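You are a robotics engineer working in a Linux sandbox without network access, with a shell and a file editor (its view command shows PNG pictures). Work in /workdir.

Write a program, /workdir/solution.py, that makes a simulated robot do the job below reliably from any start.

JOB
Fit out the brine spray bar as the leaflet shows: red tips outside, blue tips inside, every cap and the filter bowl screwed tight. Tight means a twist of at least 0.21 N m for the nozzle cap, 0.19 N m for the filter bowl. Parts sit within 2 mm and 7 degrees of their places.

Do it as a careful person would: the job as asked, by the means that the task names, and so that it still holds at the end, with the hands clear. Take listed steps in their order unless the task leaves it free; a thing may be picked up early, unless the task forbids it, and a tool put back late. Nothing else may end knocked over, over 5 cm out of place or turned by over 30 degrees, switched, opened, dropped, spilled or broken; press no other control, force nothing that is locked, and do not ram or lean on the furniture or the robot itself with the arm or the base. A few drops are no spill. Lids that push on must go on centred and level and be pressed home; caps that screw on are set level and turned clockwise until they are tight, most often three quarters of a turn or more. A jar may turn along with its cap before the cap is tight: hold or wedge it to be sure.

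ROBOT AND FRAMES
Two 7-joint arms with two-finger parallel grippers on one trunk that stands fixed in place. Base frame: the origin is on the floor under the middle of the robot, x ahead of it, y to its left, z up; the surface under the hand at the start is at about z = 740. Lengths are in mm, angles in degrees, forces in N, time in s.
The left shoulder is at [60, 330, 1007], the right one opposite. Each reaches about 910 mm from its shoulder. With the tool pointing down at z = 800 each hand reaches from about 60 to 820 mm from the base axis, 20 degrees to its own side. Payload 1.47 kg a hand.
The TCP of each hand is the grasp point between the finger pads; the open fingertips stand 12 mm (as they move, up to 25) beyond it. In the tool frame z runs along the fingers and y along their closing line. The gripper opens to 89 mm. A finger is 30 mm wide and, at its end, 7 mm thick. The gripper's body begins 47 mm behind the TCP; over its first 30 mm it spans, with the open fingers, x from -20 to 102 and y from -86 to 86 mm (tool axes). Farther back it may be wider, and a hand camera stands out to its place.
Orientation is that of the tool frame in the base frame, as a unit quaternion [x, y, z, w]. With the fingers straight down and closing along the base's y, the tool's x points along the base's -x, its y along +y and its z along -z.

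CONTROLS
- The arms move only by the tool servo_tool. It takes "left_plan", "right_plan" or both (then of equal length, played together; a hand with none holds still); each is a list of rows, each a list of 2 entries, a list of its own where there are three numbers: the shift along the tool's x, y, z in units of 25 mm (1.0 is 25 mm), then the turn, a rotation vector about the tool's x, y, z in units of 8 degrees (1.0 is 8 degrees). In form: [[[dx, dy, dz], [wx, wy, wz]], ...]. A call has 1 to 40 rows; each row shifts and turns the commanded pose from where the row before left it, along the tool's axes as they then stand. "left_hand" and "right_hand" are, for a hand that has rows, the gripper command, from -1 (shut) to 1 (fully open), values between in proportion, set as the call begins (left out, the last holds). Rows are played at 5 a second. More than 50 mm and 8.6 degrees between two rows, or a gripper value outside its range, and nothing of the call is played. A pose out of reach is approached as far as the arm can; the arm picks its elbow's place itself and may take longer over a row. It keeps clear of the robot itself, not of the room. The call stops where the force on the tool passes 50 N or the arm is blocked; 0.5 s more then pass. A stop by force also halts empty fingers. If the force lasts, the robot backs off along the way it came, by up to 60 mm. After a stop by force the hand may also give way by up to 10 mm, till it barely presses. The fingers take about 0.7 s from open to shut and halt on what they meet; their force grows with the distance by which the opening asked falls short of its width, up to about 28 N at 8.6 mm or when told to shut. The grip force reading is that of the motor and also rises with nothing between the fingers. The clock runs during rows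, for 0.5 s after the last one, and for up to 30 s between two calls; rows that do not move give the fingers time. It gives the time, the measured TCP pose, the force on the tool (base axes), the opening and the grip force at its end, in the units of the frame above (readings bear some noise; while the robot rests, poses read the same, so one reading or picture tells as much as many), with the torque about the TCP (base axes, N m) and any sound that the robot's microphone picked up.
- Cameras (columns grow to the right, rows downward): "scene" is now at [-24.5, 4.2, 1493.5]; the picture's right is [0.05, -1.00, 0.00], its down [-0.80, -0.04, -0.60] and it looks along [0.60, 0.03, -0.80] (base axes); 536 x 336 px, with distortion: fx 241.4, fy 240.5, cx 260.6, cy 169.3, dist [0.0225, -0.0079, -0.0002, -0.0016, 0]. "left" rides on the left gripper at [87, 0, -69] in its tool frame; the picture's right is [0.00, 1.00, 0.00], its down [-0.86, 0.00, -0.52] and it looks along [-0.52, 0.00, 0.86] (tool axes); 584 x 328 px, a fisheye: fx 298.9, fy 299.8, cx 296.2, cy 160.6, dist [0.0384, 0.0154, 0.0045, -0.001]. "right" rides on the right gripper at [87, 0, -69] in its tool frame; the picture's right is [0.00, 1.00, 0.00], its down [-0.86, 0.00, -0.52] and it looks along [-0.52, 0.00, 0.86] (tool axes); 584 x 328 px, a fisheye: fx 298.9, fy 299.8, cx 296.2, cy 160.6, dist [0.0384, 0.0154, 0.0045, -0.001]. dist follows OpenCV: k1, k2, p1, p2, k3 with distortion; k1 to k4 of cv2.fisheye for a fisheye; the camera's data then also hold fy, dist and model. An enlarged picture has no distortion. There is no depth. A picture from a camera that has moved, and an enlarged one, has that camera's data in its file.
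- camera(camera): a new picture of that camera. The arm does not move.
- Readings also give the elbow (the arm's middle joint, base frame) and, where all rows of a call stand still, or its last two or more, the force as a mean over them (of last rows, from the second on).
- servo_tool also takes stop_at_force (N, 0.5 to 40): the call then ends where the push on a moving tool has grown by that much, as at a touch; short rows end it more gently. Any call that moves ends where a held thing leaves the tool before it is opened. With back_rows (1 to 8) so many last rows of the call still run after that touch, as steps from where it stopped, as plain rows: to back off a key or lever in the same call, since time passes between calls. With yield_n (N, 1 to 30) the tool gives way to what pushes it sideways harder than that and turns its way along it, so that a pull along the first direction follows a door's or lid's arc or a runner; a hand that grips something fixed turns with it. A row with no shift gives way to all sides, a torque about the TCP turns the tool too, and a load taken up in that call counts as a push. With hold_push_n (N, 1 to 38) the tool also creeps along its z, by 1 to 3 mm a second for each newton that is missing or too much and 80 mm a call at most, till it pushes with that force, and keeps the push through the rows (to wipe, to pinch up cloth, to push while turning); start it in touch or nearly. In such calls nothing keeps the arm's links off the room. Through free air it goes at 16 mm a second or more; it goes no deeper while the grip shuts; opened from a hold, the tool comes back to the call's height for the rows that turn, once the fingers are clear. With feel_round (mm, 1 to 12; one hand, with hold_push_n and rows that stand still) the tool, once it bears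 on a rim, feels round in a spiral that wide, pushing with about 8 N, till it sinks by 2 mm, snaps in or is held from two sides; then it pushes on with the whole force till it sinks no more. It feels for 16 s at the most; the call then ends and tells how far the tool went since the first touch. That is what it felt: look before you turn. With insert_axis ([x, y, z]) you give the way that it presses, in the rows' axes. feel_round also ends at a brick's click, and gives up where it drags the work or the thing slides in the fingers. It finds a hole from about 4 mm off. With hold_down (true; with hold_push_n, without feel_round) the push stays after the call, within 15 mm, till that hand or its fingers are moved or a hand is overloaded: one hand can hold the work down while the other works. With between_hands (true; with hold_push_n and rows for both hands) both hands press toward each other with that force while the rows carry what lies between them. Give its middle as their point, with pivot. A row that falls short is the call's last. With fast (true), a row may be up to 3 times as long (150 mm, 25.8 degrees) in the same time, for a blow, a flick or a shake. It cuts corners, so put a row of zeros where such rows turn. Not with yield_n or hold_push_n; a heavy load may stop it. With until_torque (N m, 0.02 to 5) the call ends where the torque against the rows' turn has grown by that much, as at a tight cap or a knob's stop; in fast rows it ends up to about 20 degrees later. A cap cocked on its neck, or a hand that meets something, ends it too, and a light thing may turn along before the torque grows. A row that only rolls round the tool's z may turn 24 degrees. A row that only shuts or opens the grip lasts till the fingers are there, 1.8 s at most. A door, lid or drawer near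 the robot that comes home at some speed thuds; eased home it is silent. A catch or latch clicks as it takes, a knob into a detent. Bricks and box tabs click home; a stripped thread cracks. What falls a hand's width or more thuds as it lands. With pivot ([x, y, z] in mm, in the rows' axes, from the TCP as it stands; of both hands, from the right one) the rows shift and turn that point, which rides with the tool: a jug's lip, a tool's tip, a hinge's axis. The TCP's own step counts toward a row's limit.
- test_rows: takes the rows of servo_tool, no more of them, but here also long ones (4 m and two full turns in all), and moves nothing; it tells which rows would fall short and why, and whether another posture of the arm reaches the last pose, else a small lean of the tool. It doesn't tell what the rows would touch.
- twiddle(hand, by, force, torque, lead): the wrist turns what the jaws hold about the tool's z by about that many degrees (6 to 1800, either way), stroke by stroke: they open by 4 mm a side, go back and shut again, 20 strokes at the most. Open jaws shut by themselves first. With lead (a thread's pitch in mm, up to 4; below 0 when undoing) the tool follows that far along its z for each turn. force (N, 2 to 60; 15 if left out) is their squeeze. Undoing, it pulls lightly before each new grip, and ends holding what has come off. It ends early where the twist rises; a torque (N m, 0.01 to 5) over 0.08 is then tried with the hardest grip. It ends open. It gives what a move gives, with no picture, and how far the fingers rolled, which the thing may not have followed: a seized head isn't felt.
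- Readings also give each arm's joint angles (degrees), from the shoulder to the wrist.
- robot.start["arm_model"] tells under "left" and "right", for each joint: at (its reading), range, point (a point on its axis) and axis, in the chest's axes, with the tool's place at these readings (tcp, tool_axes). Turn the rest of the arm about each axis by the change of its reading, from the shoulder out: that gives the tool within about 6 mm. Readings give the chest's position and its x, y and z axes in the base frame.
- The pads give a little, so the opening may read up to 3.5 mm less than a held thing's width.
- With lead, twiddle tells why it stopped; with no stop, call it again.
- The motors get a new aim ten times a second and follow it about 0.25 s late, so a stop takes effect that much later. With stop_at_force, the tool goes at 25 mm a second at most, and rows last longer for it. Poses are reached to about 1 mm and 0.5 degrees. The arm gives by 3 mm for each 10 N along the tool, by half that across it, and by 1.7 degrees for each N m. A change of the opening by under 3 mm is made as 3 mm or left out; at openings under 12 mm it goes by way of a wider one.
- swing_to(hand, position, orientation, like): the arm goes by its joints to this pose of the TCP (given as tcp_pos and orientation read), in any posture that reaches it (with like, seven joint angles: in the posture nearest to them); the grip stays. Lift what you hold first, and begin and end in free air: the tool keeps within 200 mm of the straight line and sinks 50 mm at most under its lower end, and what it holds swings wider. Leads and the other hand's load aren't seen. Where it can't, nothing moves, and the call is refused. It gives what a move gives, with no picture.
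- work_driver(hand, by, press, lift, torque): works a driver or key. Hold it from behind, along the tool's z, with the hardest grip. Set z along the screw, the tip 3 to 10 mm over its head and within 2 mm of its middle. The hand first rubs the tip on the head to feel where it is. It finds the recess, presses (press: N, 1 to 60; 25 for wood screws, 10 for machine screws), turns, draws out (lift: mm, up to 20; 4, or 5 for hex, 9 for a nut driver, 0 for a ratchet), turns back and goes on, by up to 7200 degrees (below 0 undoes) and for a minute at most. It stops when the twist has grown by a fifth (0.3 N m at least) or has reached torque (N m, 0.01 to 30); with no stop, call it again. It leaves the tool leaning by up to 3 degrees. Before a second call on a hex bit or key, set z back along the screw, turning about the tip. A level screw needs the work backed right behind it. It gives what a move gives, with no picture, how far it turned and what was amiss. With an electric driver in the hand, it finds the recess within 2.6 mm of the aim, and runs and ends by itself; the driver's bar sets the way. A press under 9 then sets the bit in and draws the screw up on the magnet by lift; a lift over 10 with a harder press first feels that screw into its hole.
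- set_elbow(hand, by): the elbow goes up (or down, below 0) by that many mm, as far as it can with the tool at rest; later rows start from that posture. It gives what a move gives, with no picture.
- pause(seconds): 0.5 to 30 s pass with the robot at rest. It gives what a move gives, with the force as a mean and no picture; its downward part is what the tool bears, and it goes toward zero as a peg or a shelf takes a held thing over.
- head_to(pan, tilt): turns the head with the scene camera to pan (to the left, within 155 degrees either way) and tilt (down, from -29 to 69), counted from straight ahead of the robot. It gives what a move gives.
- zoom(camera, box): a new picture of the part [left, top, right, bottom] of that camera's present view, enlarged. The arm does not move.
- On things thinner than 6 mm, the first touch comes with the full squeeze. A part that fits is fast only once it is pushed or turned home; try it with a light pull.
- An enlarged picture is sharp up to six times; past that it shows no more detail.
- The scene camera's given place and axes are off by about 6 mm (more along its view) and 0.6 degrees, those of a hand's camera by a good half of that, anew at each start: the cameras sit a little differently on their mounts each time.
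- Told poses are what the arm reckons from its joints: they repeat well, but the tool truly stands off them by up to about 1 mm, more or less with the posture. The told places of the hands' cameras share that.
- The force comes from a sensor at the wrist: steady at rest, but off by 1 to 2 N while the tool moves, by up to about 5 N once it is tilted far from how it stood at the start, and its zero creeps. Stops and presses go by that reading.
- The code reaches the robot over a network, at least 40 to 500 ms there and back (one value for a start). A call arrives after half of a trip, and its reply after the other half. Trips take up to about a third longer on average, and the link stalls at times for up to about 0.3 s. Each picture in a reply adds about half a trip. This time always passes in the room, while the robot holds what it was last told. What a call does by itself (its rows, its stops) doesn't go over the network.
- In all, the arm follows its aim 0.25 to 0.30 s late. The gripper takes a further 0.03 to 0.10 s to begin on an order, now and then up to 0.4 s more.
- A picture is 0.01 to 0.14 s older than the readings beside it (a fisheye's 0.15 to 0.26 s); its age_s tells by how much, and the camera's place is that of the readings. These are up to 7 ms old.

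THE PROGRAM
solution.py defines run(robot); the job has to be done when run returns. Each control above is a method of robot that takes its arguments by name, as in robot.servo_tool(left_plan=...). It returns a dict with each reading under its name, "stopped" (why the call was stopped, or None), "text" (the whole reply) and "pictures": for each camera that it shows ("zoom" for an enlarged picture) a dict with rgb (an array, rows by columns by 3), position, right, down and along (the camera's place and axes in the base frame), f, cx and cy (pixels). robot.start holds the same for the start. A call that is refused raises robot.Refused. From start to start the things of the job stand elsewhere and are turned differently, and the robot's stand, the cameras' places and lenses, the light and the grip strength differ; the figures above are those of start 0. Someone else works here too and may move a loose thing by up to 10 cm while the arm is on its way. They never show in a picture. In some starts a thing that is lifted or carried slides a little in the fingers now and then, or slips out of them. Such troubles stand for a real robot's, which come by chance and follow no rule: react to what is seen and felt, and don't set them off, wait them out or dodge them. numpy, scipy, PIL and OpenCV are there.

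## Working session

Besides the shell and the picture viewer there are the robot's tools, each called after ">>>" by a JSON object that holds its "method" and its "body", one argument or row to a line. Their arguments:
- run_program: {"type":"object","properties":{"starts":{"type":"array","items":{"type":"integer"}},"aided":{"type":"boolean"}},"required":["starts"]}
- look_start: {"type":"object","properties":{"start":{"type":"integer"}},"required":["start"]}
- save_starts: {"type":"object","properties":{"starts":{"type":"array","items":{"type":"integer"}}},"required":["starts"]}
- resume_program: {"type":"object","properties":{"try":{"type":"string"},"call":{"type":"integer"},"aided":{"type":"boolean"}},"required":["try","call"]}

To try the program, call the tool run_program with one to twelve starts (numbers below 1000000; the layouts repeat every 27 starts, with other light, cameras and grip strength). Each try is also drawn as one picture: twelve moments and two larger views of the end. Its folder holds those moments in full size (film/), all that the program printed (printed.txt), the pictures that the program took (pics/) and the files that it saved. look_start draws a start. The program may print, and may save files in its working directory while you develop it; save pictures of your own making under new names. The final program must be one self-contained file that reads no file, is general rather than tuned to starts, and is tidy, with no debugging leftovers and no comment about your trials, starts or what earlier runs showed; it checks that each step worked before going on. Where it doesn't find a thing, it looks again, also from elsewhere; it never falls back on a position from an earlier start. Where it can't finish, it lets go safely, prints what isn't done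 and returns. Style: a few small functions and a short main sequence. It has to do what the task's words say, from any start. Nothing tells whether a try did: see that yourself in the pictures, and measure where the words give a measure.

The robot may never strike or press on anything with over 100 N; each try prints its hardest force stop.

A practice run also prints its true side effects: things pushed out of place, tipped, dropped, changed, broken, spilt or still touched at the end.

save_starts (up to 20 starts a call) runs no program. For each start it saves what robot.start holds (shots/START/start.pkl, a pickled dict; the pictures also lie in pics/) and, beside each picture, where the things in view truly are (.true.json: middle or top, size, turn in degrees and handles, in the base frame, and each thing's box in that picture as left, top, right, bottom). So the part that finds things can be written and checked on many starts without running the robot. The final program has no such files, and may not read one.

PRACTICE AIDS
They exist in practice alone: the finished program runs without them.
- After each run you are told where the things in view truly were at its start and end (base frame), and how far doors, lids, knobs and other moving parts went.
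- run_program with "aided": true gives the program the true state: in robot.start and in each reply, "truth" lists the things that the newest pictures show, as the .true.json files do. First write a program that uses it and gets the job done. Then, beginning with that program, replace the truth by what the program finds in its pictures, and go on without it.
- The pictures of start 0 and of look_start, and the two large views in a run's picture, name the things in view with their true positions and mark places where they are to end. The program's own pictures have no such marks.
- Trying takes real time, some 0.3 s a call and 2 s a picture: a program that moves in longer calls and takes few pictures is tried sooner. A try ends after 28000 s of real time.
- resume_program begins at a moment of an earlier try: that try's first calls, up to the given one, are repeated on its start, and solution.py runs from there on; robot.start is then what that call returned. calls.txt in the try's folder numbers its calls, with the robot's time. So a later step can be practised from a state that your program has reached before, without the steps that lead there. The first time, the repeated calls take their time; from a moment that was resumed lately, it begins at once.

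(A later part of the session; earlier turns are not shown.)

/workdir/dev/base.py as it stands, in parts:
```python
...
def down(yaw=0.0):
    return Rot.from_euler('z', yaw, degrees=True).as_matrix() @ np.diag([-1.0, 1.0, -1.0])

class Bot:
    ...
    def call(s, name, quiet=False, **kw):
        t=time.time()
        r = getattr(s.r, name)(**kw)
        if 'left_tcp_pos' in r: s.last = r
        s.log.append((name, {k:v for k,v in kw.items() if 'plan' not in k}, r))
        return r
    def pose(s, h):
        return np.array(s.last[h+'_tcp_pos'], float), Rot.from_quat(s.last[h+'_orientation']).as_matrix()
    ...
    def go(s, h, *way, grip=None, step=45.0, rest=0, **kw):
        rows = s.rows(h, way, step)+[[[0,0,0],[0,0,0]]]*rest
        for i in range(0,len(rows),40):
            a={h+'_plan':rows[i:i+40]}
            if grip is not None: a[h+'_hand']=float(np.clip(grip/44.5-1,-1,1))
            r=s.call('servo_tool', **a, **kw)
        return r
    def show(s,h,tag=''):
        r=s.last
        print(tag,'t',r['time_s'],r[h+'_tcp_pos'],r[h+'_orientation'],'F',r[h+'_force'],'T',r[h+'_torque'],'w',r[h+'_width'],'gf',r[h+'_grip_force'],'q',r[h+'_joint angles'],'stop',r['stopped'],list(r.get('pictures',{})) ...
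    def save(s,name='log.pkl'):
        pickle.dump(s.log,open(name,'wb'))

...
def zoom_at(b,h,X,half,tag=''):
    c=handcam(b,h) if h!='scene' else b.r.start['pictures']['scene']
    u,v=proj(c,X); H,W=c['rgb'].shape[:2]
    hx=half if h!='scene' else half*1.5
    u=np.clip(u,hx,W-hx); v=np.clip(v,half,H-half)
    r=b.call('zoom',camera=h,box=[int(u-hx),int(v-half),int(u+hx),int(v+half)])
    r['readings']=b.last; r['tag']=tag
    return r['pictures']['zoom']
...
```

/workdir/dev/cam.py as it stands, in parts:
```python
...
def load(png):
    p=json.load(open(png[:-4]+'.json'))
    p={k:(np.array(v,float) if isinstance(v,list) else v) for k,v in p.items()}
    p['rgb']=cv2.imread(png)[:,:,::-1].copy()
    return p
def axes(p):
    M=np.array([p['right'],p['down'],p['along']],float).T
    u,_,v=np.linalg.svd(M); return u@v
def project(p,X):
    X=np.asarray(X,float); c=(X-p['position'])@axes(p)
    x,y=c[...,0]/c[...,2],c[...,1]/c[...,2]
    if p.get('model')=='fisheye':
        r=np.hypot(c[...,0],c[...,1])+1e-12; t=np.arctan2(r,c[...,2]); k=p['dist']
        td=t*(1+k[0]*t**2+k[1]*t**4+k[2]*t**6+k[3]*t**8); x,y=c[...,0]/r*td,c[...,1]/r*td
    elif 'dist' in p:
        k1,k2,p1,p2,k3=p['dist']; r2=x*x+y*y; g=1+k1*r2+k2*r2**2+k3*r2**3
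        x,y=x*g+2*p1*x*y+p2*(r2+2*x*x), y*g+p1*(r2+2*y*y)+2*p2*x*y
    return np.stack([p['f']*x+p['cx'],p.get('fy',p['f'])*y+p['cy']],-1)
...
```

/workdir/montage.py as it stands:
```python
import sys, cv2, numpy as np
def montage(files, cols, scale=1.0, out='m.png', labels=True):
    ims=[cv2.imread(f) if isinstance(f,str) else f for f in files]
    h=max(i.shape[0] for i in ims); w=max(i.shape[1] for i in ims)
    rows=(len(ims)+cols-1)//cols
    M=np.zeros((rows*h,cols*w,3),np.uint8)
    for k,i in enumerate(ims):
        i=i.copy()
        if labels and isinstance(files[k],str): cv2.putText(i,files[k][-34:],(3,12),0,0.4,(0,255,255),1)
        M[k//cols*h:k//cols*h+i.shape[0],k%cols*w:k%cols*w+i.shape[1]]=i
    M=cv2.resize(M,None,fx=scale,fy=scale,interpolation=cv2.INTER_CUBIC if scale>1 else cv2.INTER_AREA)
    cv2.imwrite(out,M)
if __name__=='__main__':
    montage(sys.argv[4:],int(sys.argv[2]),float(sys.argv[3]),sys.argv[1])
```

View /workdir/v/a.png

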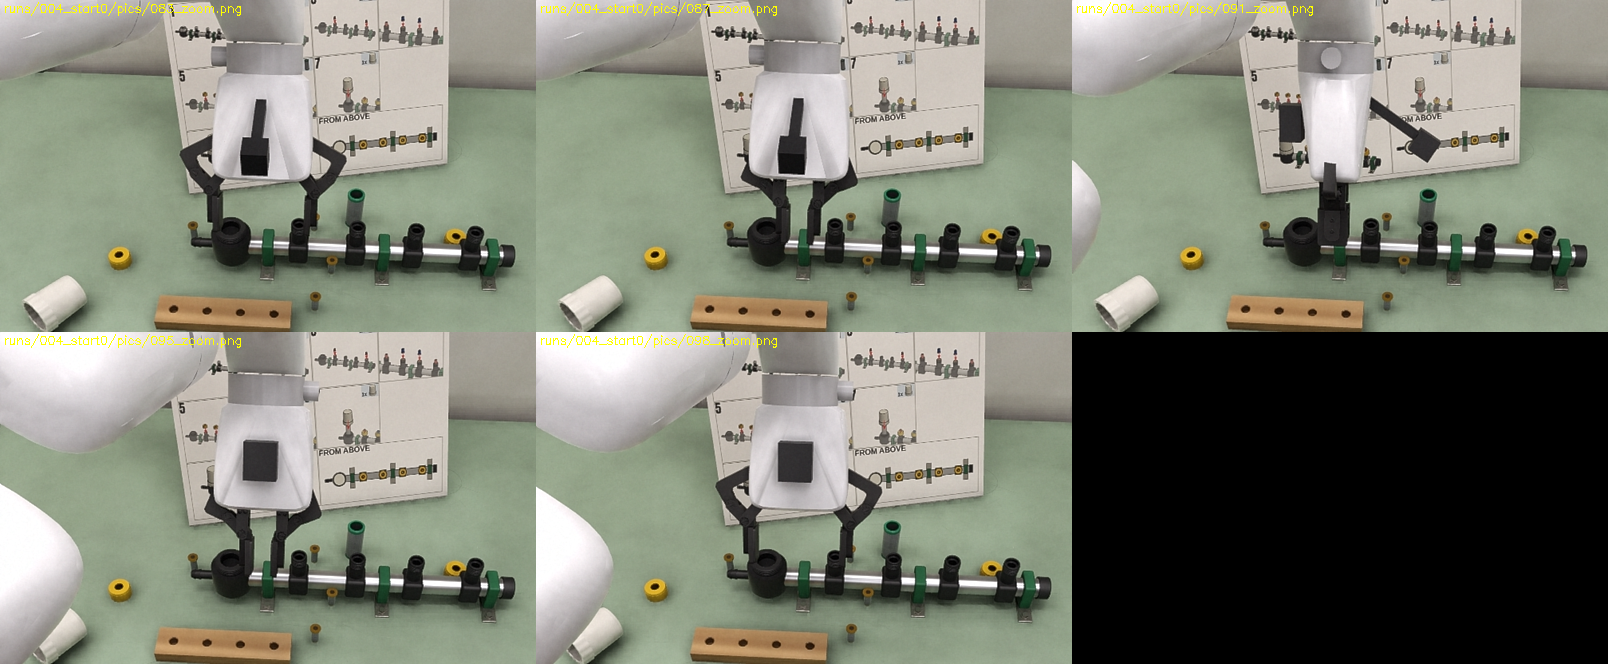

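View /workdir/v/b.png

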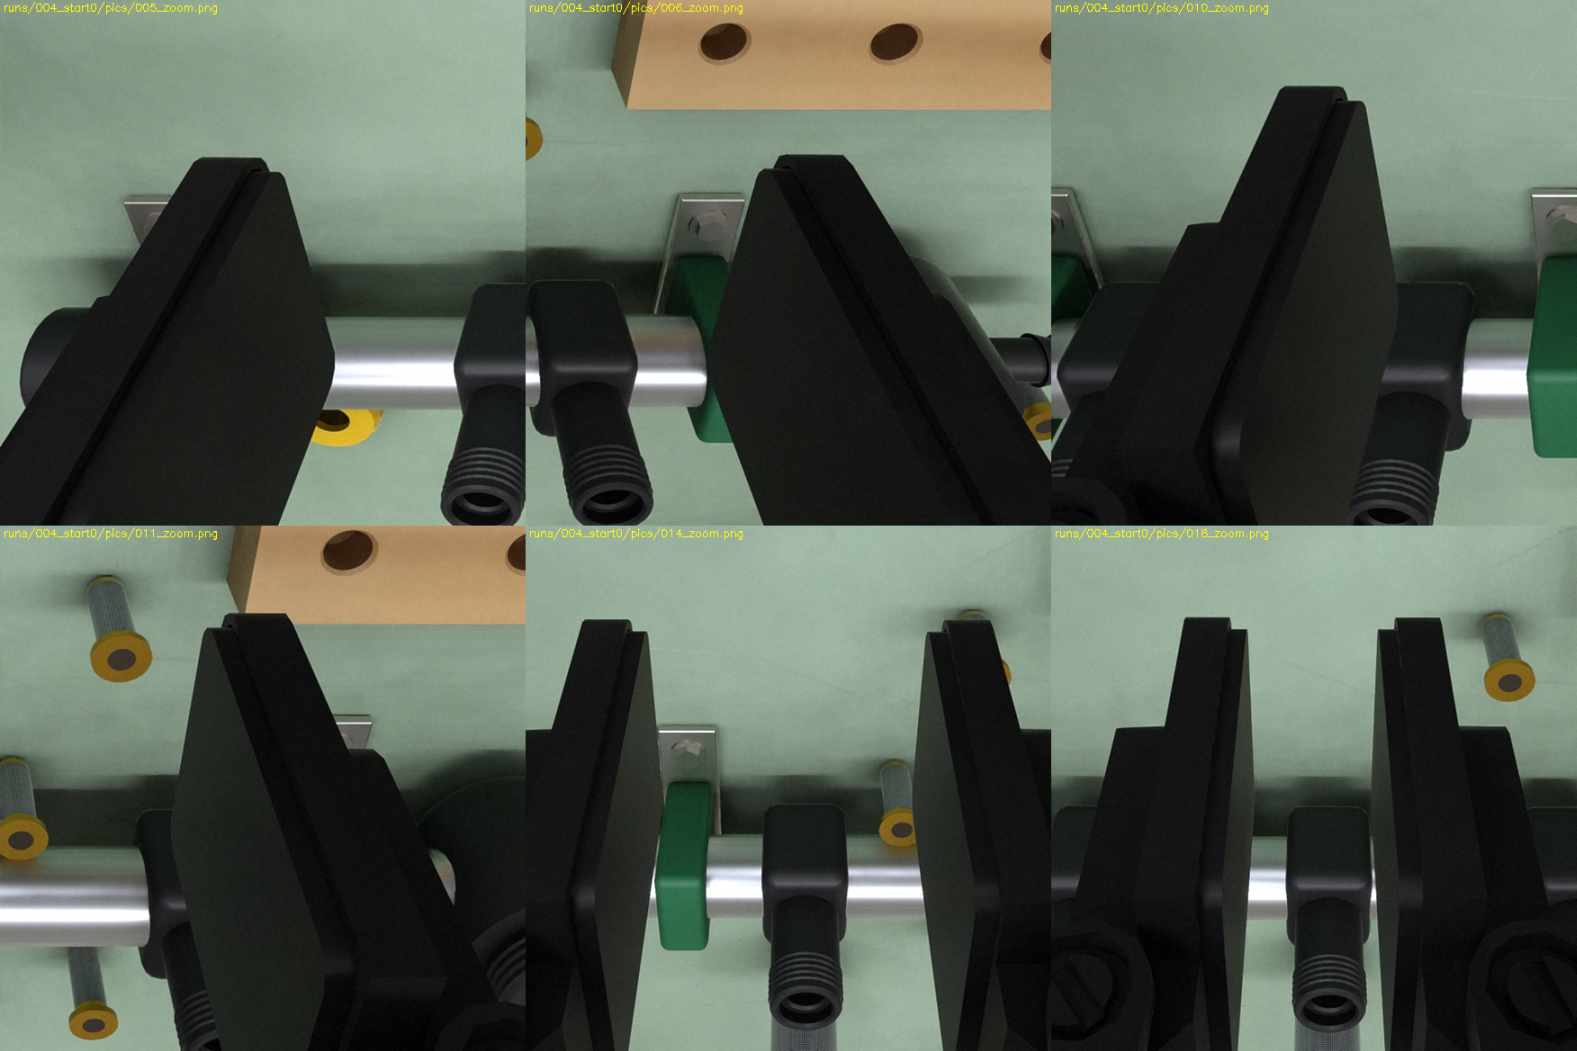

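View /workdir/v/c.png

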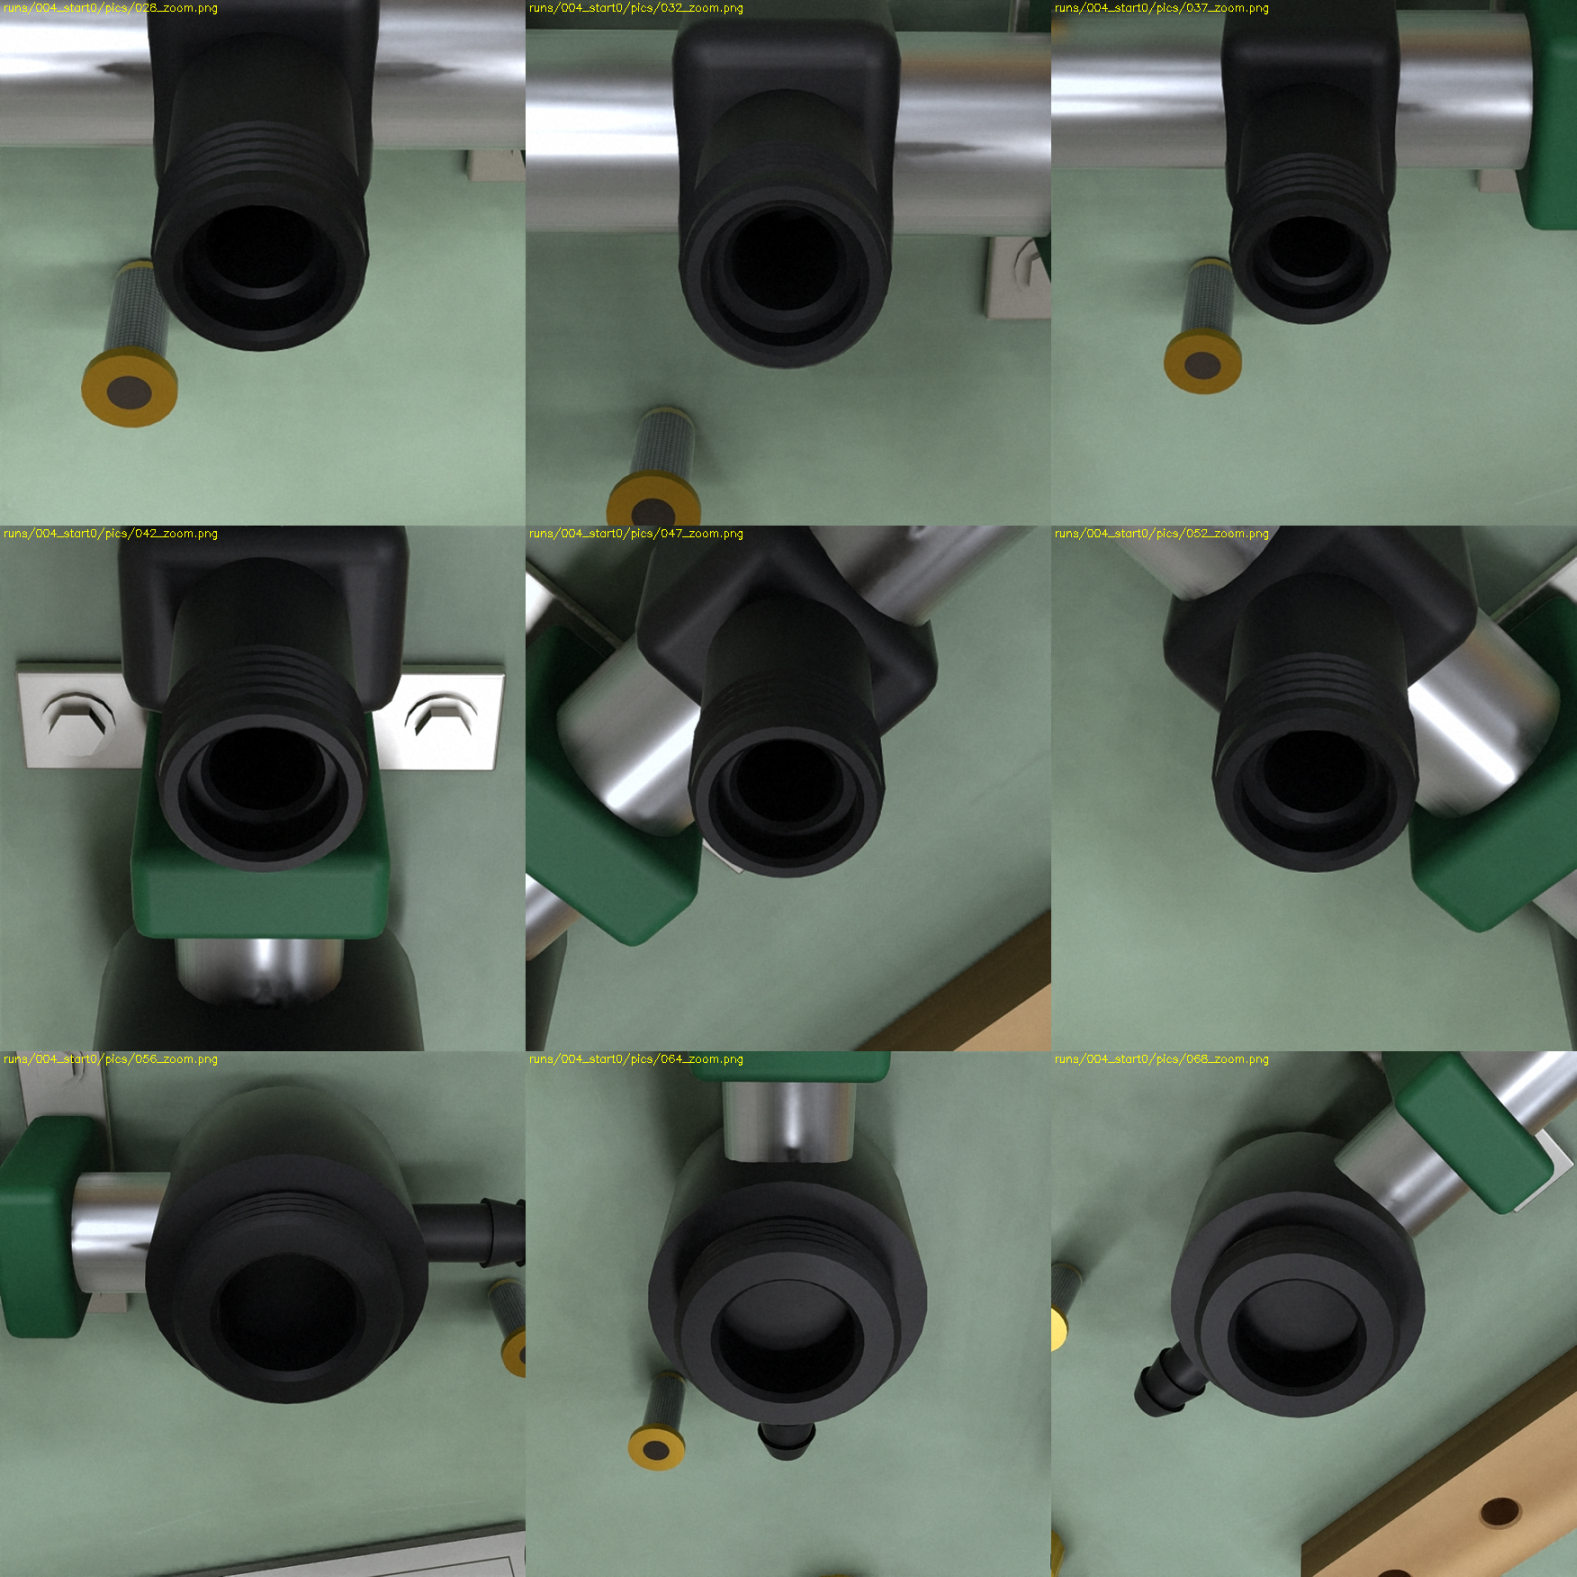

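```bash
cd /workdir; cat > dev/metro.py <<'EOF'
import sys,pickle; sys.path.insert(0,'dev'); sys.path.insert(0,'.')
from cam import *
from montage import montage
from scipy.optimize import least_squares
from scipy.spatial.transform import Rotation as Rot
from scipy.ndimage import gaussian_filter1d
def sample(img,uv):
    uv=uv.astype(np.float32); return cv2.remap(img,uv[...,0],uv[...,1],cv2.INTER_LINEAR,borderMode=cv2.BORDER_REPLICATE)
def gray(p): return np.log(p['rgb'].astype(np.float32).mean(2)+10)
def ring(c,r,a): 
    r=np.asarray(r,float)[...,None]; return np.asarray(c)+r*np.stack([np.cos(a),np.sin(a),0*a],-1)
def coarse(p,c,r,span=8):
    res=0.1; n=int((r+span)/res); g=np.arange(-n,n+1)*res
    X,Y=np.meshgrid(g,g); im=sample(gray(p),project(p,np.stack([X,Y,0*X],-1)+c))
    m=int((r+1)/res); k=np.arange(-m,m+1)*res; d=np.hypot(*np.meshgrid(k,k))-r
    T=(d*np.exp(-d*d/2/0.25**2)).astype(np.float32); T-=np.abs(T)*T.sum()/np.abs(T).sum()
    im=np.minimum(im,np.log(75))
    s=cv2.matchTemplate(im,T,cv2.TM_CCORR); j,i=np.unravel_index(s.argmax(),s.shape)
    return c+[(i+m-n)*res,(j+m-n)*res,0]
def edges(p,c,r,sign,span=0.6,n=48,a0=0,a1=2*np.pi):
    a=np.linspace(a0,a1,n*5,endpoint=False); d=np.arange(-span,span+.01,0.025)
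    P=ring(c,(r+d)[:,None],a[None,:]); im=sample(gray(p),project(p,P)).reshape(len(d),n,5).mean(2)
    g=sign*gaussian_filter1d(im,3,axis=0,order=1,mode='nearest'); k=g.argmax(0)
    am=a.reshape(n,5).mean(1); ok=(k>2)&(k<len(d)-3)&(g.max(0)>0.006)
    return project(p,ring(c,r+d[k],am))[ok]
def corrected(p,x):
    q=dict(p); A=axes(p); B=A@Rot.from_rotvec(np.radians(x[3:6])).as_matrix()
    q['position']=p['position']+A@x[:3]; q['right'],q['down'],q['along']=B.T; return q
def ponz(p,uv,z):
    d=np.c_[(uv[:,0]-p['cx'])/p['f'],(uv[:,1]-p['cy'])/p['f'],np.ones(len(uv))]@axes(p).T
    return p['position']+d*((z-p['position'][2])/d[:,2])[:,None]
def zooms(run):
    log=pickle.load(open(run+'/log.pkl','rb'))
    return [dict(r['pictures']['zoom'],tag=r.get('tag'),rd=r.get('readings')) for n,k,r in log if n=='zoom']
EOF
cat > dev/m1.py <<'EOF'
from metro import *
Z=zooms('runs/004_start0')
obs=[];ims=[]
for p in Z:
    if p['tag'] not in('nozzle','head'): continue
    c,r=(np.array([600,25,815.]),8.2) if p['tag']=='nozzle' else (np.array([600,115,800.]),14.5)
    c=coarse(p,c,r,12); uv=edges(p,c,r,1); print(p['tag'],c,len(uv))
    obs.append((p,uv)); im=p['rgb'][:,:,::-1].astype(np.float32); im=(255*(im/255)**.5).astype(np.uint8).copy()
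    for u,v in uv: cv2.circle(im,(int(u),int(v)),2,(0,0,255),-1)
    ims.append(im)
montage(ims,4,0.7,'v/a.png')
def res(x,per=False):
    o=[]
    for p,uv in obs:
        k=6 if p['tag']=='nozzle' else 10
        P=ponz(corrected(p,x),uv,x[k+2]); o.append(np.linalg.norm(P[:,:2]-x[k:k+2],axis=1)-x[k+3])
    return o if per else np.concatenate(o+[x[:3]/3*.1,x[3:6]/.35*.1])
s=least_squares(res,[0,0,0,0,0,0,600,25,815,8.2,600,115,800,14.5],loss='soft_l1',f_scale=.1)
print(s.x.round(2)); print([np.std(o).round(2) for o in res(s.x,True)])
np.save('dev/x0.npy',s.x)
EOF
python3 dev/m1.py
```

```text
Traceback (most recent call last):
  File "/workdir/dev/m1.py", line 7, in <module>
    c=coarse(p,c,r,12); uv=edges(p,c,r,1); print(p['tag'],c,len(uv))
  File "/workdir/dev/metro.py", line 18, in coarse
    s=cv2.matchTemplate(im,T,cv2.TM_CCORR); j,i=np.unravel_index(s.argmax(),s.shape)
cv2.error: OpenCV(4.12.0) /io/opencv/modules/imgproc/src/templmatch.cpp:1168: error: (-215:Assertion failed) (depth == CV_8U || depth == CV_32F) && type == _templ.type() && _img.dims() <= 2 in function 'matchTemplate'
```

View /workdir/v/a.png

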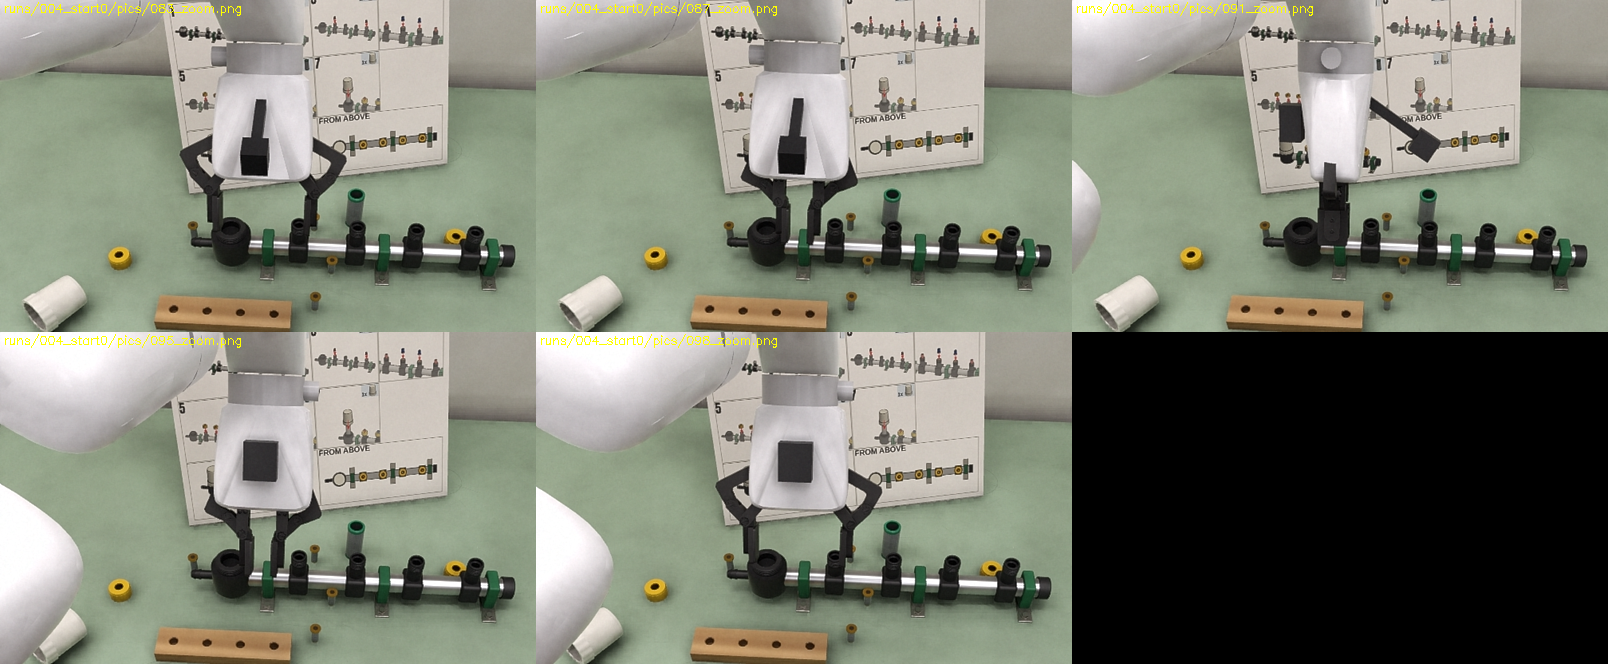

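```bash
cd /workdir; sed -i 's/im=np.minimum(im,np.log(75))/im=np.minimum(im,np.log(75)).astype(np.float32); T=T.astype(np.float32)/' dev/metro.py; python3 dev/m1.py
```

```text
nozzle [601.3  24.4 815. ] 48
nozzle [600.5  24.3 815. ] 42
nozzle [601.2  24.2 815. ] 48
nozzle [599.9  27.  815. ] 45
nozzle [598.3  26.7 815. ] 47
nozzle [601.1  25.9 815. ] 47
head [600.2 119.3 800. ] 25
head [600.5 119.6 800. ] 36
head [599.1 123.8 800. ] 33
head [598.  122.1 800. ] 39
[ 1.8000e-01  6.9000e+00 -1.2580e+01 -1.3000e-01  1.5000e-01  1.1000e-01
  5.9923e+02  2.4950e+01  8.3178e+02  8.0500e+00  5.9903e+02  1.2014e+02
  8.1813e+02  1.4440e+01]
[np.float64(0.07), np.float64(0.27), np.float64(0.08), np.float64(0.24), np.float64(0.21), np.float64(0.2), np.float64(0.73), np.float64(0.08), np.float64(0.52), np.float64(0.07)]
```

View /workdir/v/a.png

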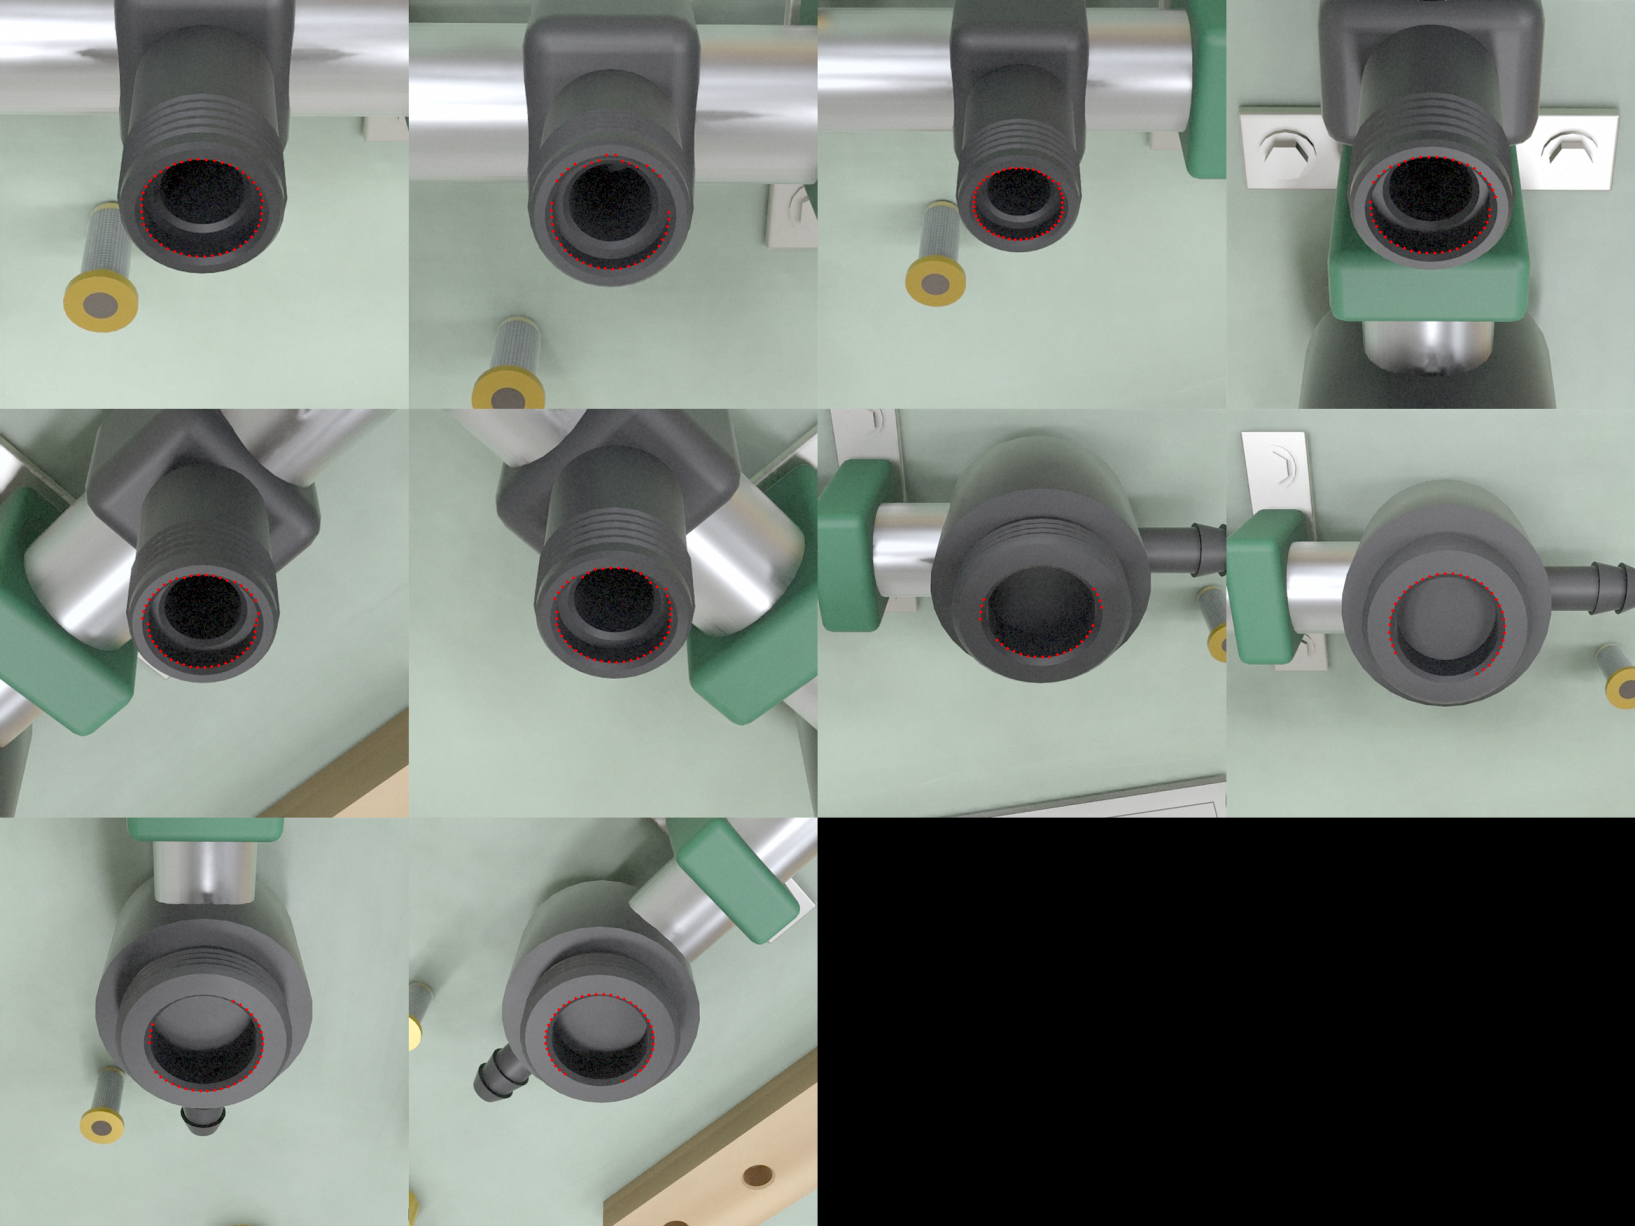

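```bash
cd /workdir; cat > dev/e3.py <<'EOF'
def run(robot):
    b=Bot(robot); h='left'
    def sh(tag):
        p,R=b.pose(h); print(tag,b.last['time_s'],(p-P).round(1),np.degrees(Rot.from_matrix(R@down(0).T).as_rotvec()).round(2),b.last[h+'_joint angles'],b.last[h+'_force'])
    def raw(d,n=1,rest=0,**kw):
        R=down(0); b.call('servo_tool',left_plan=[[(R.T@np.array(d)/n/25).tolist(),[0,0,0]]]*n+[[[0,0,0],[0,0,0]]]*rest,**kw)
    P=np.array([560,60,900.])
    b.go(h,(P,down(0)),grip=20); sh('go')
    for i in range(4): b.call('pause',seconds=0.5); sh('pause')
    for i in range(3): raw([0,0,0],3); sh('zero')
    for i in range(10): raw([0.2,0,0]); sh('x+.2')
    for i in range(10): raw([-0.2,0,0]); sh('x-.2')
    for i in range(6): raw([0,0.2,0]); sh('y+.2')
    for i in range(6): raw([0,-0.2,0]); sh('y-.2')
    for i in range(8): raw([0,0,-3],3); sh('z-3')
    for i in range(3): raw([0,0,24],2); sh('z+24'); raw([0,0,-24],12); sh('z-24 slow')
    for i in range(3): raw([0,0,24],2); sh('z+24'); raw([0,0,-24],2,5); sh('z-24 rest')
    for i in range(3): raw([0,0,24],2); sh('z+24'); raw([0,0,-24],12,stop_at_force=5); sh('z-24 force')
    b.call('pause',seconds=5); sh('pause')
EOF
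cat dev/base.py dev/e3.py > solution.py
```

```text
(no output)
```

>>> {"method": "run_program", "body": {
  "starts": [0]
}}

```text
start 0: the program ran to its end; ended at 88 s after 67 calls; force stops 0; side effects: none; picture: runs/005_start0/film.png
truly, at the start (base frame, mm): tip strainer middle [635.0, 181.0, 754.0], turned 34.0 degrees; red spray tip middle [379.0, 20.0, 749.0], turned 159.0 degrees; tip strainer middle [662.0, 4.0, 754.0], turned -173.0 degrees; blue spray tip middle [468.0, -294.0, 749.0], turned -24.0 degrees; tip strainer middle [580.0, -23.0, 754.0], turned -102.0 degrees; blue spray tip middle [420.0, 6.0, 749.0], turned -18.0 degrees; tip strainer middle [515.0, -2.0, 754.0], turned -176.0 degrees; red spray tip middle [373.0, -152.0, 749.0], turned 180.0 degrees; filter screen middle [680.0, -55.0, 770.0], turned 82.0 degrees; nozzle cap middle [412.0, 195.0, 748.0], turned -174.0 degrees; nozzle cap middle [582.0, 281.0, 748.0], turned -59.0 degrees; nozzle cap middle [646.0, -205.0, 748.0], turned 155.0 degrees; nozzle cap middle [396.0, -202.0, 748.0], turned 135.0 degrees; filter bowl middle [486.0, 343.0, 765.0], turned -37.0 degrees; strainer block middle [490.0, 120.0, 749.0], turned -90.0 degrees
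truly, at the end (base frame, mm): tip strainer middle [635.0, 181.0, 754.0], turned 34.0 degrees; red spray tip middle [379.0, 20.0, 749.0], turned 159.0 degrees; tip strainer middle [662.0, 4.0, 754.0], turned -173.0 degrees; blue spray tip middle [468.0, -294.0, 749.0], turned -24.0 degrees; tip strainer middle [580.0, -23.0, 754.0], turned -102.0 degrees; blue spray tip middle [420.0, 6.0, 749.0], turned -18.0 degrees; tip strainer middle [515.0, -2.0, 754.0], turned -176.0 degrees; red spray tip middle [373.0, -152.0, 749.0], turned 180.0 degrees; filter screen middle [680.0, -55.0, 770.0], turned 82.0 degrees; nozzle cap middle [412.0, 195.0, 748.0], turned -174.0 degrees; nozzle cap middle [582.0, 281.0, 748.0], turned -59.0 degrees; nozzle cap middle [646.0, -205.0, 748.0], turned 155.0 degrees; nozzle cap middle [396.0, -202.0, 748.0], turned 135.0 degrees; filter bowl middle [486.0, 343.0, 765.0], turned -37.0 degrees; strainer block middle [490.0, 120.0, 749.0], turned -90.0 degrees; leaflet middle [863.0, 18.0, 873.0], turned -77.0 degrees
] [0.   0.11 0.  ] [38.4, 23.7, -11.7, 99.9, 5.6, 57.1, -155.4] [0.3, 0.3, -0.3]
z-3 46.0 [  0.    0.1 -17.5] [0.11 0.23 0.  ] [38.4, 23.9, -11.6, 100.1, 5.6, 56.7, -155.4] [-0.2, 0.1, 0.2]
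z-3 47.2 [ -0.2   0.2 -21. ] [0.11 0.23 0.  ] [38.3, 24.1, -11.5, 100.4, 5.7, 56.2, -155.4] [0.0, 0.3, 0.2]
z-3 48.5 [  0.2   0.1 -24.3] [0.11 0.23 0.  ] [38.3, 24.4, -11.4, 100.5, 5.7, 55.8, -155.4] [0.0, 0.2, 0.2]
z+24 49.5 [-0.3  0.2 -0.3] [0.   0.11 0.  ] [38.1, 22.6, -11.3, 98.9, 5.1, 59.1, -155.0] [0.0, 0.2, -0.2]
z-24 slow 52.6 [  0.3   0.2 -24. ] [0.11 0.23 0.  ] [37.7, 24.4, -10.8, 100.5, 5.4, 55.8, -155.2] [-0.4, 0.0, 0.1]
z+24 53.6 [0.  0.2 0.1] [0.   0.11 0.  ] [37.5, 22.6, -10.7, 98.9, 4.8, 59.1, -154.8] [-0.1, -0.1, 0.2]
z-24 slow 56.7 [ -0.3   0.1 -23.6] [0.   0.23 0.  ] [39.0, 24.4, -12.3, 100.6, 6.1, 55.9, -155.7] [0.1, 0.0, 0.3]
z+24 57.7 [0.  0.5 0.2] [0.11 0.11 0.  ] [38.9, 22.7, -12.2, 98.9, 5.5, 59.1, -155.3] [-0.1, -0.1, -0.6]
z-24 slow 60.8 [ -0.3   0.5 -24.2] [0.11 0.23 0.  ] [38.4, 24.3, -11.7, 100.7, 5.8, 55.8, -155.5] [0.1, 0.7, 0.2]
z+24 61.8 [-0.3  0.4  0.4] [0.   0.11 0.  ] [38.3, 22.6, -11.5, 99.0, 5.2, 59.1, -155.1] [-0.1, 0.5, -0.1]
z-24 rest 63.9 [ -0.3   0.4 -23.6] [0.   0.11 0.  ] [37.9, 24.2, -11.0, 100.6, 5.5, 55.8, -155.3] [0.1, 0.3, 0.4]
z+24 64.9 [-0.7  0.2  0.1] [0.   0.11 0.  ] [37.7, 22.5, -10.9, 99.1, 4.9, 59.0, -154.9] [-0.2, 0.5, 0.1]
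z-24 rest 67.0 [ -0.3   0.5 -23.8] [0.   0.23 0.  ] [39.3, 24.3, -12.6, 100.7, 6.3, 55.8, -155.8] [0.0, 0.1, 0.0]
z+24 68.0 [-0.4  0.7  0.2] [0.11 0.11 0.  ] [39.1, 22.7, -12.5, 99.0, 5.6, 59.1, -155.4] [-0.2, 0.4, -0.2]
z-24 rest 70.1 [ -0.2   0.4 -23.7] [0.   0.11 0.  ] [38.7, 24.3, -11.9, 100.6, 5.9, 55.8, -155.6] [0.1, 0.2, 0.4]
z+24 71.1 [-0.3  0.3  0.1] [0.   0.11 0.  ] [38.5, 22.6, -11.8, 99.0, 5.3, 59.0, -155.2] [-0.1, 0.1, 0.0]
z-24 force 74.2 [ -0.1   0.2 -23.8] [0.   0.23 0.  ] [38.1, 24.3, -11.3, 100.6, 5.6, 55.8, -155.4] [0.0, 0.2, -0.1]
z+24 75.2 [-0.3  0.2  0.3] [0.   0.11 0.  ] [37.9, 22.6, -11.1, 98.9, 5.0, 59.1, -155.0] [0.0, 0.2, -0.2]
z-24 force 78.2 [  0.4   0.2 -23.8] [0.   0.23 0.  ] [37.5, 24.3, -10.6, 100.5, 5.3, 55.8, -155.2] [-0.2, 0.5, 0.1]
z+24 79.3 [0.  0.7 0.1] [0.   0.11 0.  ] [39.3, 22.7, -12.8, 98.9, 5.7, 59.1, -155.5] [-0.1, 0.4, -0.2]
z-24 force 82.3 [  0.    0.3 -23.8] [0.   0.23 0.  ] [38.8, 24.4, -12.2, 100.6, 6.1, 55.8, -155.7] [0.1, 0.5, 0.2]
pause 87.9 [  0.1   0.3 -23.5] [0.   0.23 0.  ] [38.9, 24.4, -12.2, 100.6, 6.1, 55.8, -155.7] [0.1, 0.5, -0.1]
```

```bash
cd /workdir; d=$(ls -d runs/* | tail -1); head -48 $d/printed.txt
```

```text
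go 2.5 [0.1 1.2 1.2] [0.   0.11 0.  ] [38.7, 22.5, -12.2, 98.9, 5.4, 59.2, -155.4] [0.1, 0.0, -0.2]
pause 3.5 [0.  0.9 1.1] [0.   0.23 0.  ] [38.8, 22.6, -12.2, 98.9, 5.4, 59.3, -155.3] [-0.1, -0.2, 0.0]
pause 4.6 [0.  0.9 1.2] [0.   0.23 0.  ] [38.8, 22.6, -12.2, 98.9, 5.4, 59.3, -155.3] [0.1, 0.0, 0.0]
pause 5.7 [0.  0.9 1.2] [0.   0.23 0.  ] [38.8, 22.6, -12.2, 98.9, 5.4, 59.3, -155.3] [-0.2, -0.1, -0.1]
pause 6.8 [0.  0.9 1.2] [0.   0.23 0.  ] [38.8, 22.6, -12.2, 98.9, 5.4, 59.3, -155.3] [-0.2, -0.1, -0.3]
zero 8.8 [0.  1.  0.1] [0.11 0.23 0.  ] [38.7, 22.7, -12.1, 98.9, 5.4, 59.1, -155.3] [-0.2, -0.2, -0.2]
zero 10.1 [ 0.  -0.1  0. ] [0.   0.23 0.  ] [38.8, 22.8, -12.1, 98.8, 5.4, 59.2, -155.2] [-0.1, -0.2, -0.2]
zero 11.3 [ 0.  -0.1  0. ] [0.   0.23 0.  ] [38.8, 22.8, -12.1, 98.8, 5.4, 59.2, -155.2] [0.2, 0.0, -0.2]
x+.2 12.2 [ 0.1 -0.1  0. ] [0.   0.23 0.  ] [38.8, 22.8, -12.1, 98.8, 5.4, 59.2, -155.2] [0.0, -0.2, 0.3]
x+.2 13.0 [ 0.  -0.1  0. ] [0.   0.23 0.  ] [38.8, 22.8, -12.1, 98.8, 5.4, 59.2, -155.2] [0.1, 0.0, 0.2]
x+.2 13.9 [ 0.  -0.1  0. ] [0.   0.23 0.  ] [38.8, 22.8, -12.1, 98.8, 5.4, 59.2, -155.2] [-0.1, -0.2, -0.2]
x+.2 14.7 [ 1.1 -0.1  0. ] [0.11 0.23 0.  ] [38.7, 22.9, -12.1, 98.6, 5.5, 59.3, -155.3] [0.2, 0.0, 0.1]
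x+.2 15.6 [ 1.1 -0.1  0.1] [0.   0.23 0.  ] [38.7, 22.9, -12.1, 98.6, 5.5, 59.3, -155.3] [0.0, -0.1, -0.1]
x+.2 16.4 [ 1.1 -0.1  0.1] [0.   0.23 0.  ] [38.7, 22.9, -12.1, 98.6, 5.5, 59.3, -155.3] [0.3, 0.0, 0.0]
x+.2 17.3 [ 1.1 -0.1  0.1] [0.   0.23 0.  ] [38.7, 22.9, -12.1, 98.6, 5.5, 59.3, -155.3] [0.3, -0.2, 0.3]
x+.2 18.1 [ 1.1 -0.1  0.1] [0.   0.23 0.  ] [38.7, 22.9, -12.1, 98.6, 5.5, 59.3, -155.3] [-0.1, 0.0, -0.1]
x+.2 19.0 [2.1 0.1 0.1] [0.11 0.23 0.  ] [38.6, 23.1, -12.1, 98.3, 5.5, 59.3, -155.4] [0.0, -0.2, -0.2]
x+.2 19.8 [2.1 0.1 0.2] [0.   0.23 0.  ] [38.6, 23.1, -12.1, 98.3, 5.5, 59.3, -155.4] [0.1, 0.1, -0.1]
x-.2 20.6 [2.1 0.  0.2] [0.   0.23 0.  ] [38.6, 23.1, -12.1, 98.3, 5.5, 59.3, -155.4] [-0.1, 0.1, 0.0]
x-.2 21.5 [2.1 0.  0.2] [0.   0.23 0.  ] [38.6, 23.1, -12.1, 98.3, 5.5, 59.3, -155.4] [-0.2, 0.0, -0.1]
x-.2 22.3 [ 1.2 -0.1  0.2] [0.   0.11 0.  ] [38.7, 22.9, -12.1, 98.6, 5.5, 59.2, -155.3] [-0.2, -0.2, -0.3]
x-.2 23.2 [ 1.3 -0.1  0.2] [0.   0.23 0.  ] [38.7, 22.9, -12.1, 98.6, 5.5, 59.3, -155.3] [-0.1, -0.1, -0.1]
x-.2 24.0 [ 1.3 -0.1  0.2] [0.   0.23 0.  ] [38.7, 22.9, -12.1, 98.6, 5.5, 59.3, -155.3] [0.1, 0.0, 0.1]
x-.2 24.9 [ 1.3 -0.1  0.2] [0.   0.23 0.  ] [38.7, 22.9, -12.1, 98.6, 5.5, 59.3, -155.3] [-0.2, 0.1, -0.2]
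x-.2 25.7 [ 1.3 -0.1  0.2] [0.   0.23 0.  ] [38.7, 22.9, -12.1, 98.6, 5.5, 59.3, -155.3] [0.0, 0.1, 0.0]
x-.2 26.6 [0.1 0.  0.2] [0.   0.11 0.  ] [38.7, 22.7, -12.0, 98.8, 5.4, 59.2, -155.3] [0.0, 0.1, -0.2]
x-.2 27.4 [0.2 0.3 0.1] [0.   0.23 0.  ] [38.7, 22.8, -12.0, 98.8, 5.4, 59.2, -155.3] [0.1, 0.0, -0.3]
x-.2 28.3 [0.2 0.2 0.1] [0.   0.23 0.  ] [38.7, 22.8, -12.0, 98.8, 5.4, 59.2, -155.3] [0.1, -0.2, -0.1]
y+.2 29.2 [0.2 0.2 0.1] [0.   0.23 0.  ] [38.7, 22.8, -12.0, 98.8, 5.4, 59.2, -155.3] [0.2, 0.2, 0.0]
y+.2 30.0 [0.2 0.2 0.1] [0.   0.23 0.  ] [38.7, 22.8, -12.0, 98.8, 5.4, 59.2, -155.3] [0.0, -0.1, -0.2]
y+.2 30.9 [ 0.1  1.2 -0.1] [0.   0.11 0.  ] [38.6, 22.7, -12.1, 98.9, 5.4, 59.1, -155.3] [0.0, 0.0, 0.1]
y+.2 31.7 [ 0.1  1.2 -0.1] [0.   0.23 0.  ] [38.6, 22.7, -12.1, 99.0, 5.4, 59.1, -155.3] [0.0, -0.1, 0.2]
y+.2 32.5 [ 0.1  1.1 -0.1] [0.   0.23 0.  ] [38.6, 22.7, -12.1, 99.0, 5.4, 59.1, -155.3] [0.1, -0.1, -0.2]
y+.2 33.4 [ 0.1  1.1 -0.1] [0.   0.23 0.  ] [38.6, 22.7, -12.1, 98.9, 5.4, 59.1, -155.3] [-0.1, -0.2, 0.0]
y-.2 34.2 [ 0.1  1.1 -0.1] [0.   0.23 0.  ] [38.6, 22.7, -12.1, 99.0, 5.4, 59.1, -155.3] [0.1, 0.0, 0.0]
y-.2 35.1 [ 0.1  1.2 -0.1] [0.   0.23 0.  ] [38.6, 22.7, -12.1, 99.0, 5.4, 59.1, -155.3] [0.2, -0.1, 0.1]
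y-.2 36.0 [ 0.1  1.2 -0.1] [0.   0.23 0.  ] [38.6, 22.7, -12.1, 99.0, 5.4, 59.1, -155.3] [0.2, -0.1, 0.3]
y-.2 36.8 [ 0.1  1.2 -0.1] [0.   0.23 0.  ] [38.6, 22.7, -12.1, 99.0, 5.4, 59.1, -155.3] [0.0, -0.1, 0.0]
y-.2 37.6 [0.2 0.2 0.2] [0.11 0.23 0.  ] [38.7, 22.8, -12.0, 98.8, 5.4, 59.2, -155.3] [0.0, 0.0, 0.0]
y-.2 38.5 [0.2 0.3 0.2] [0.   0.23 0.  ] [38.7, 22.8, -12.0, 98.8, 5.4, 59.2, -155.3] [-0.2, 0.1, 0.1]
z-3 39.8 [ 0.   0.4 -3.4] [0.11 0.23 0.  ] [38.6, 23.0, -11.9, 99.0, 5.5, 58.7, -155.3] [0.2, -0.1, 0.0]
z-3 41.0 [ 0.3  0.2 -5.4] [0.11 0.23 0.  ] [38.6, 23.1, -11.9, 99.2, 5.5, 58.4, -155.3] [-0.5, 0.4, 0.0]
z-3 42.2 [ 0.2  0.3 -8.9] [0.11 0.23 0.  ] [38.5, 23.4, -11.8, 99.4, 5.5, 57.9, -155.3] [-0.3, 0.1, -0.1]
z-3 43.5 [  0.4   0.2 -12. ] [0.   0.23 0.  ] [38.4, 23.6, -11.7, 99.7, 5.6, 57.5, -155.4] [-0.1, 0.1, 0.1]
z-3 44.7 [  0.5   0.3 -14.3] [0.   0.11 0.  ] [38.4, 23.7, -11.7, 99.9, 5.6, 57.1, -155.4] [0.3, 0.3, -0.3]
z-3 46.0 [  0.    0.1 -17.5] [0.11 0.23 0.  ] [38.4, 23.9, -11.6, 100.1, 5.6, 56.7, -155.4] [-0.2, 0.1, 0.2]
z-3 47.2 [ -0.2   0.2 -21. ] [0.11 0.23 0.  ] [38.3, 24.1, -11.5, 100.4, 5.7, 56.2, -155.4] [0.0, 0.3, 0.2]
z-3 48.5 [  0.2   0.1 -24.3] [0.11 0.23 0.  ] [38.3, 24.4, -11.4, 100.5, 5.7, 55.8, -155.4] [0.0, 0.2, 0.2]
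```

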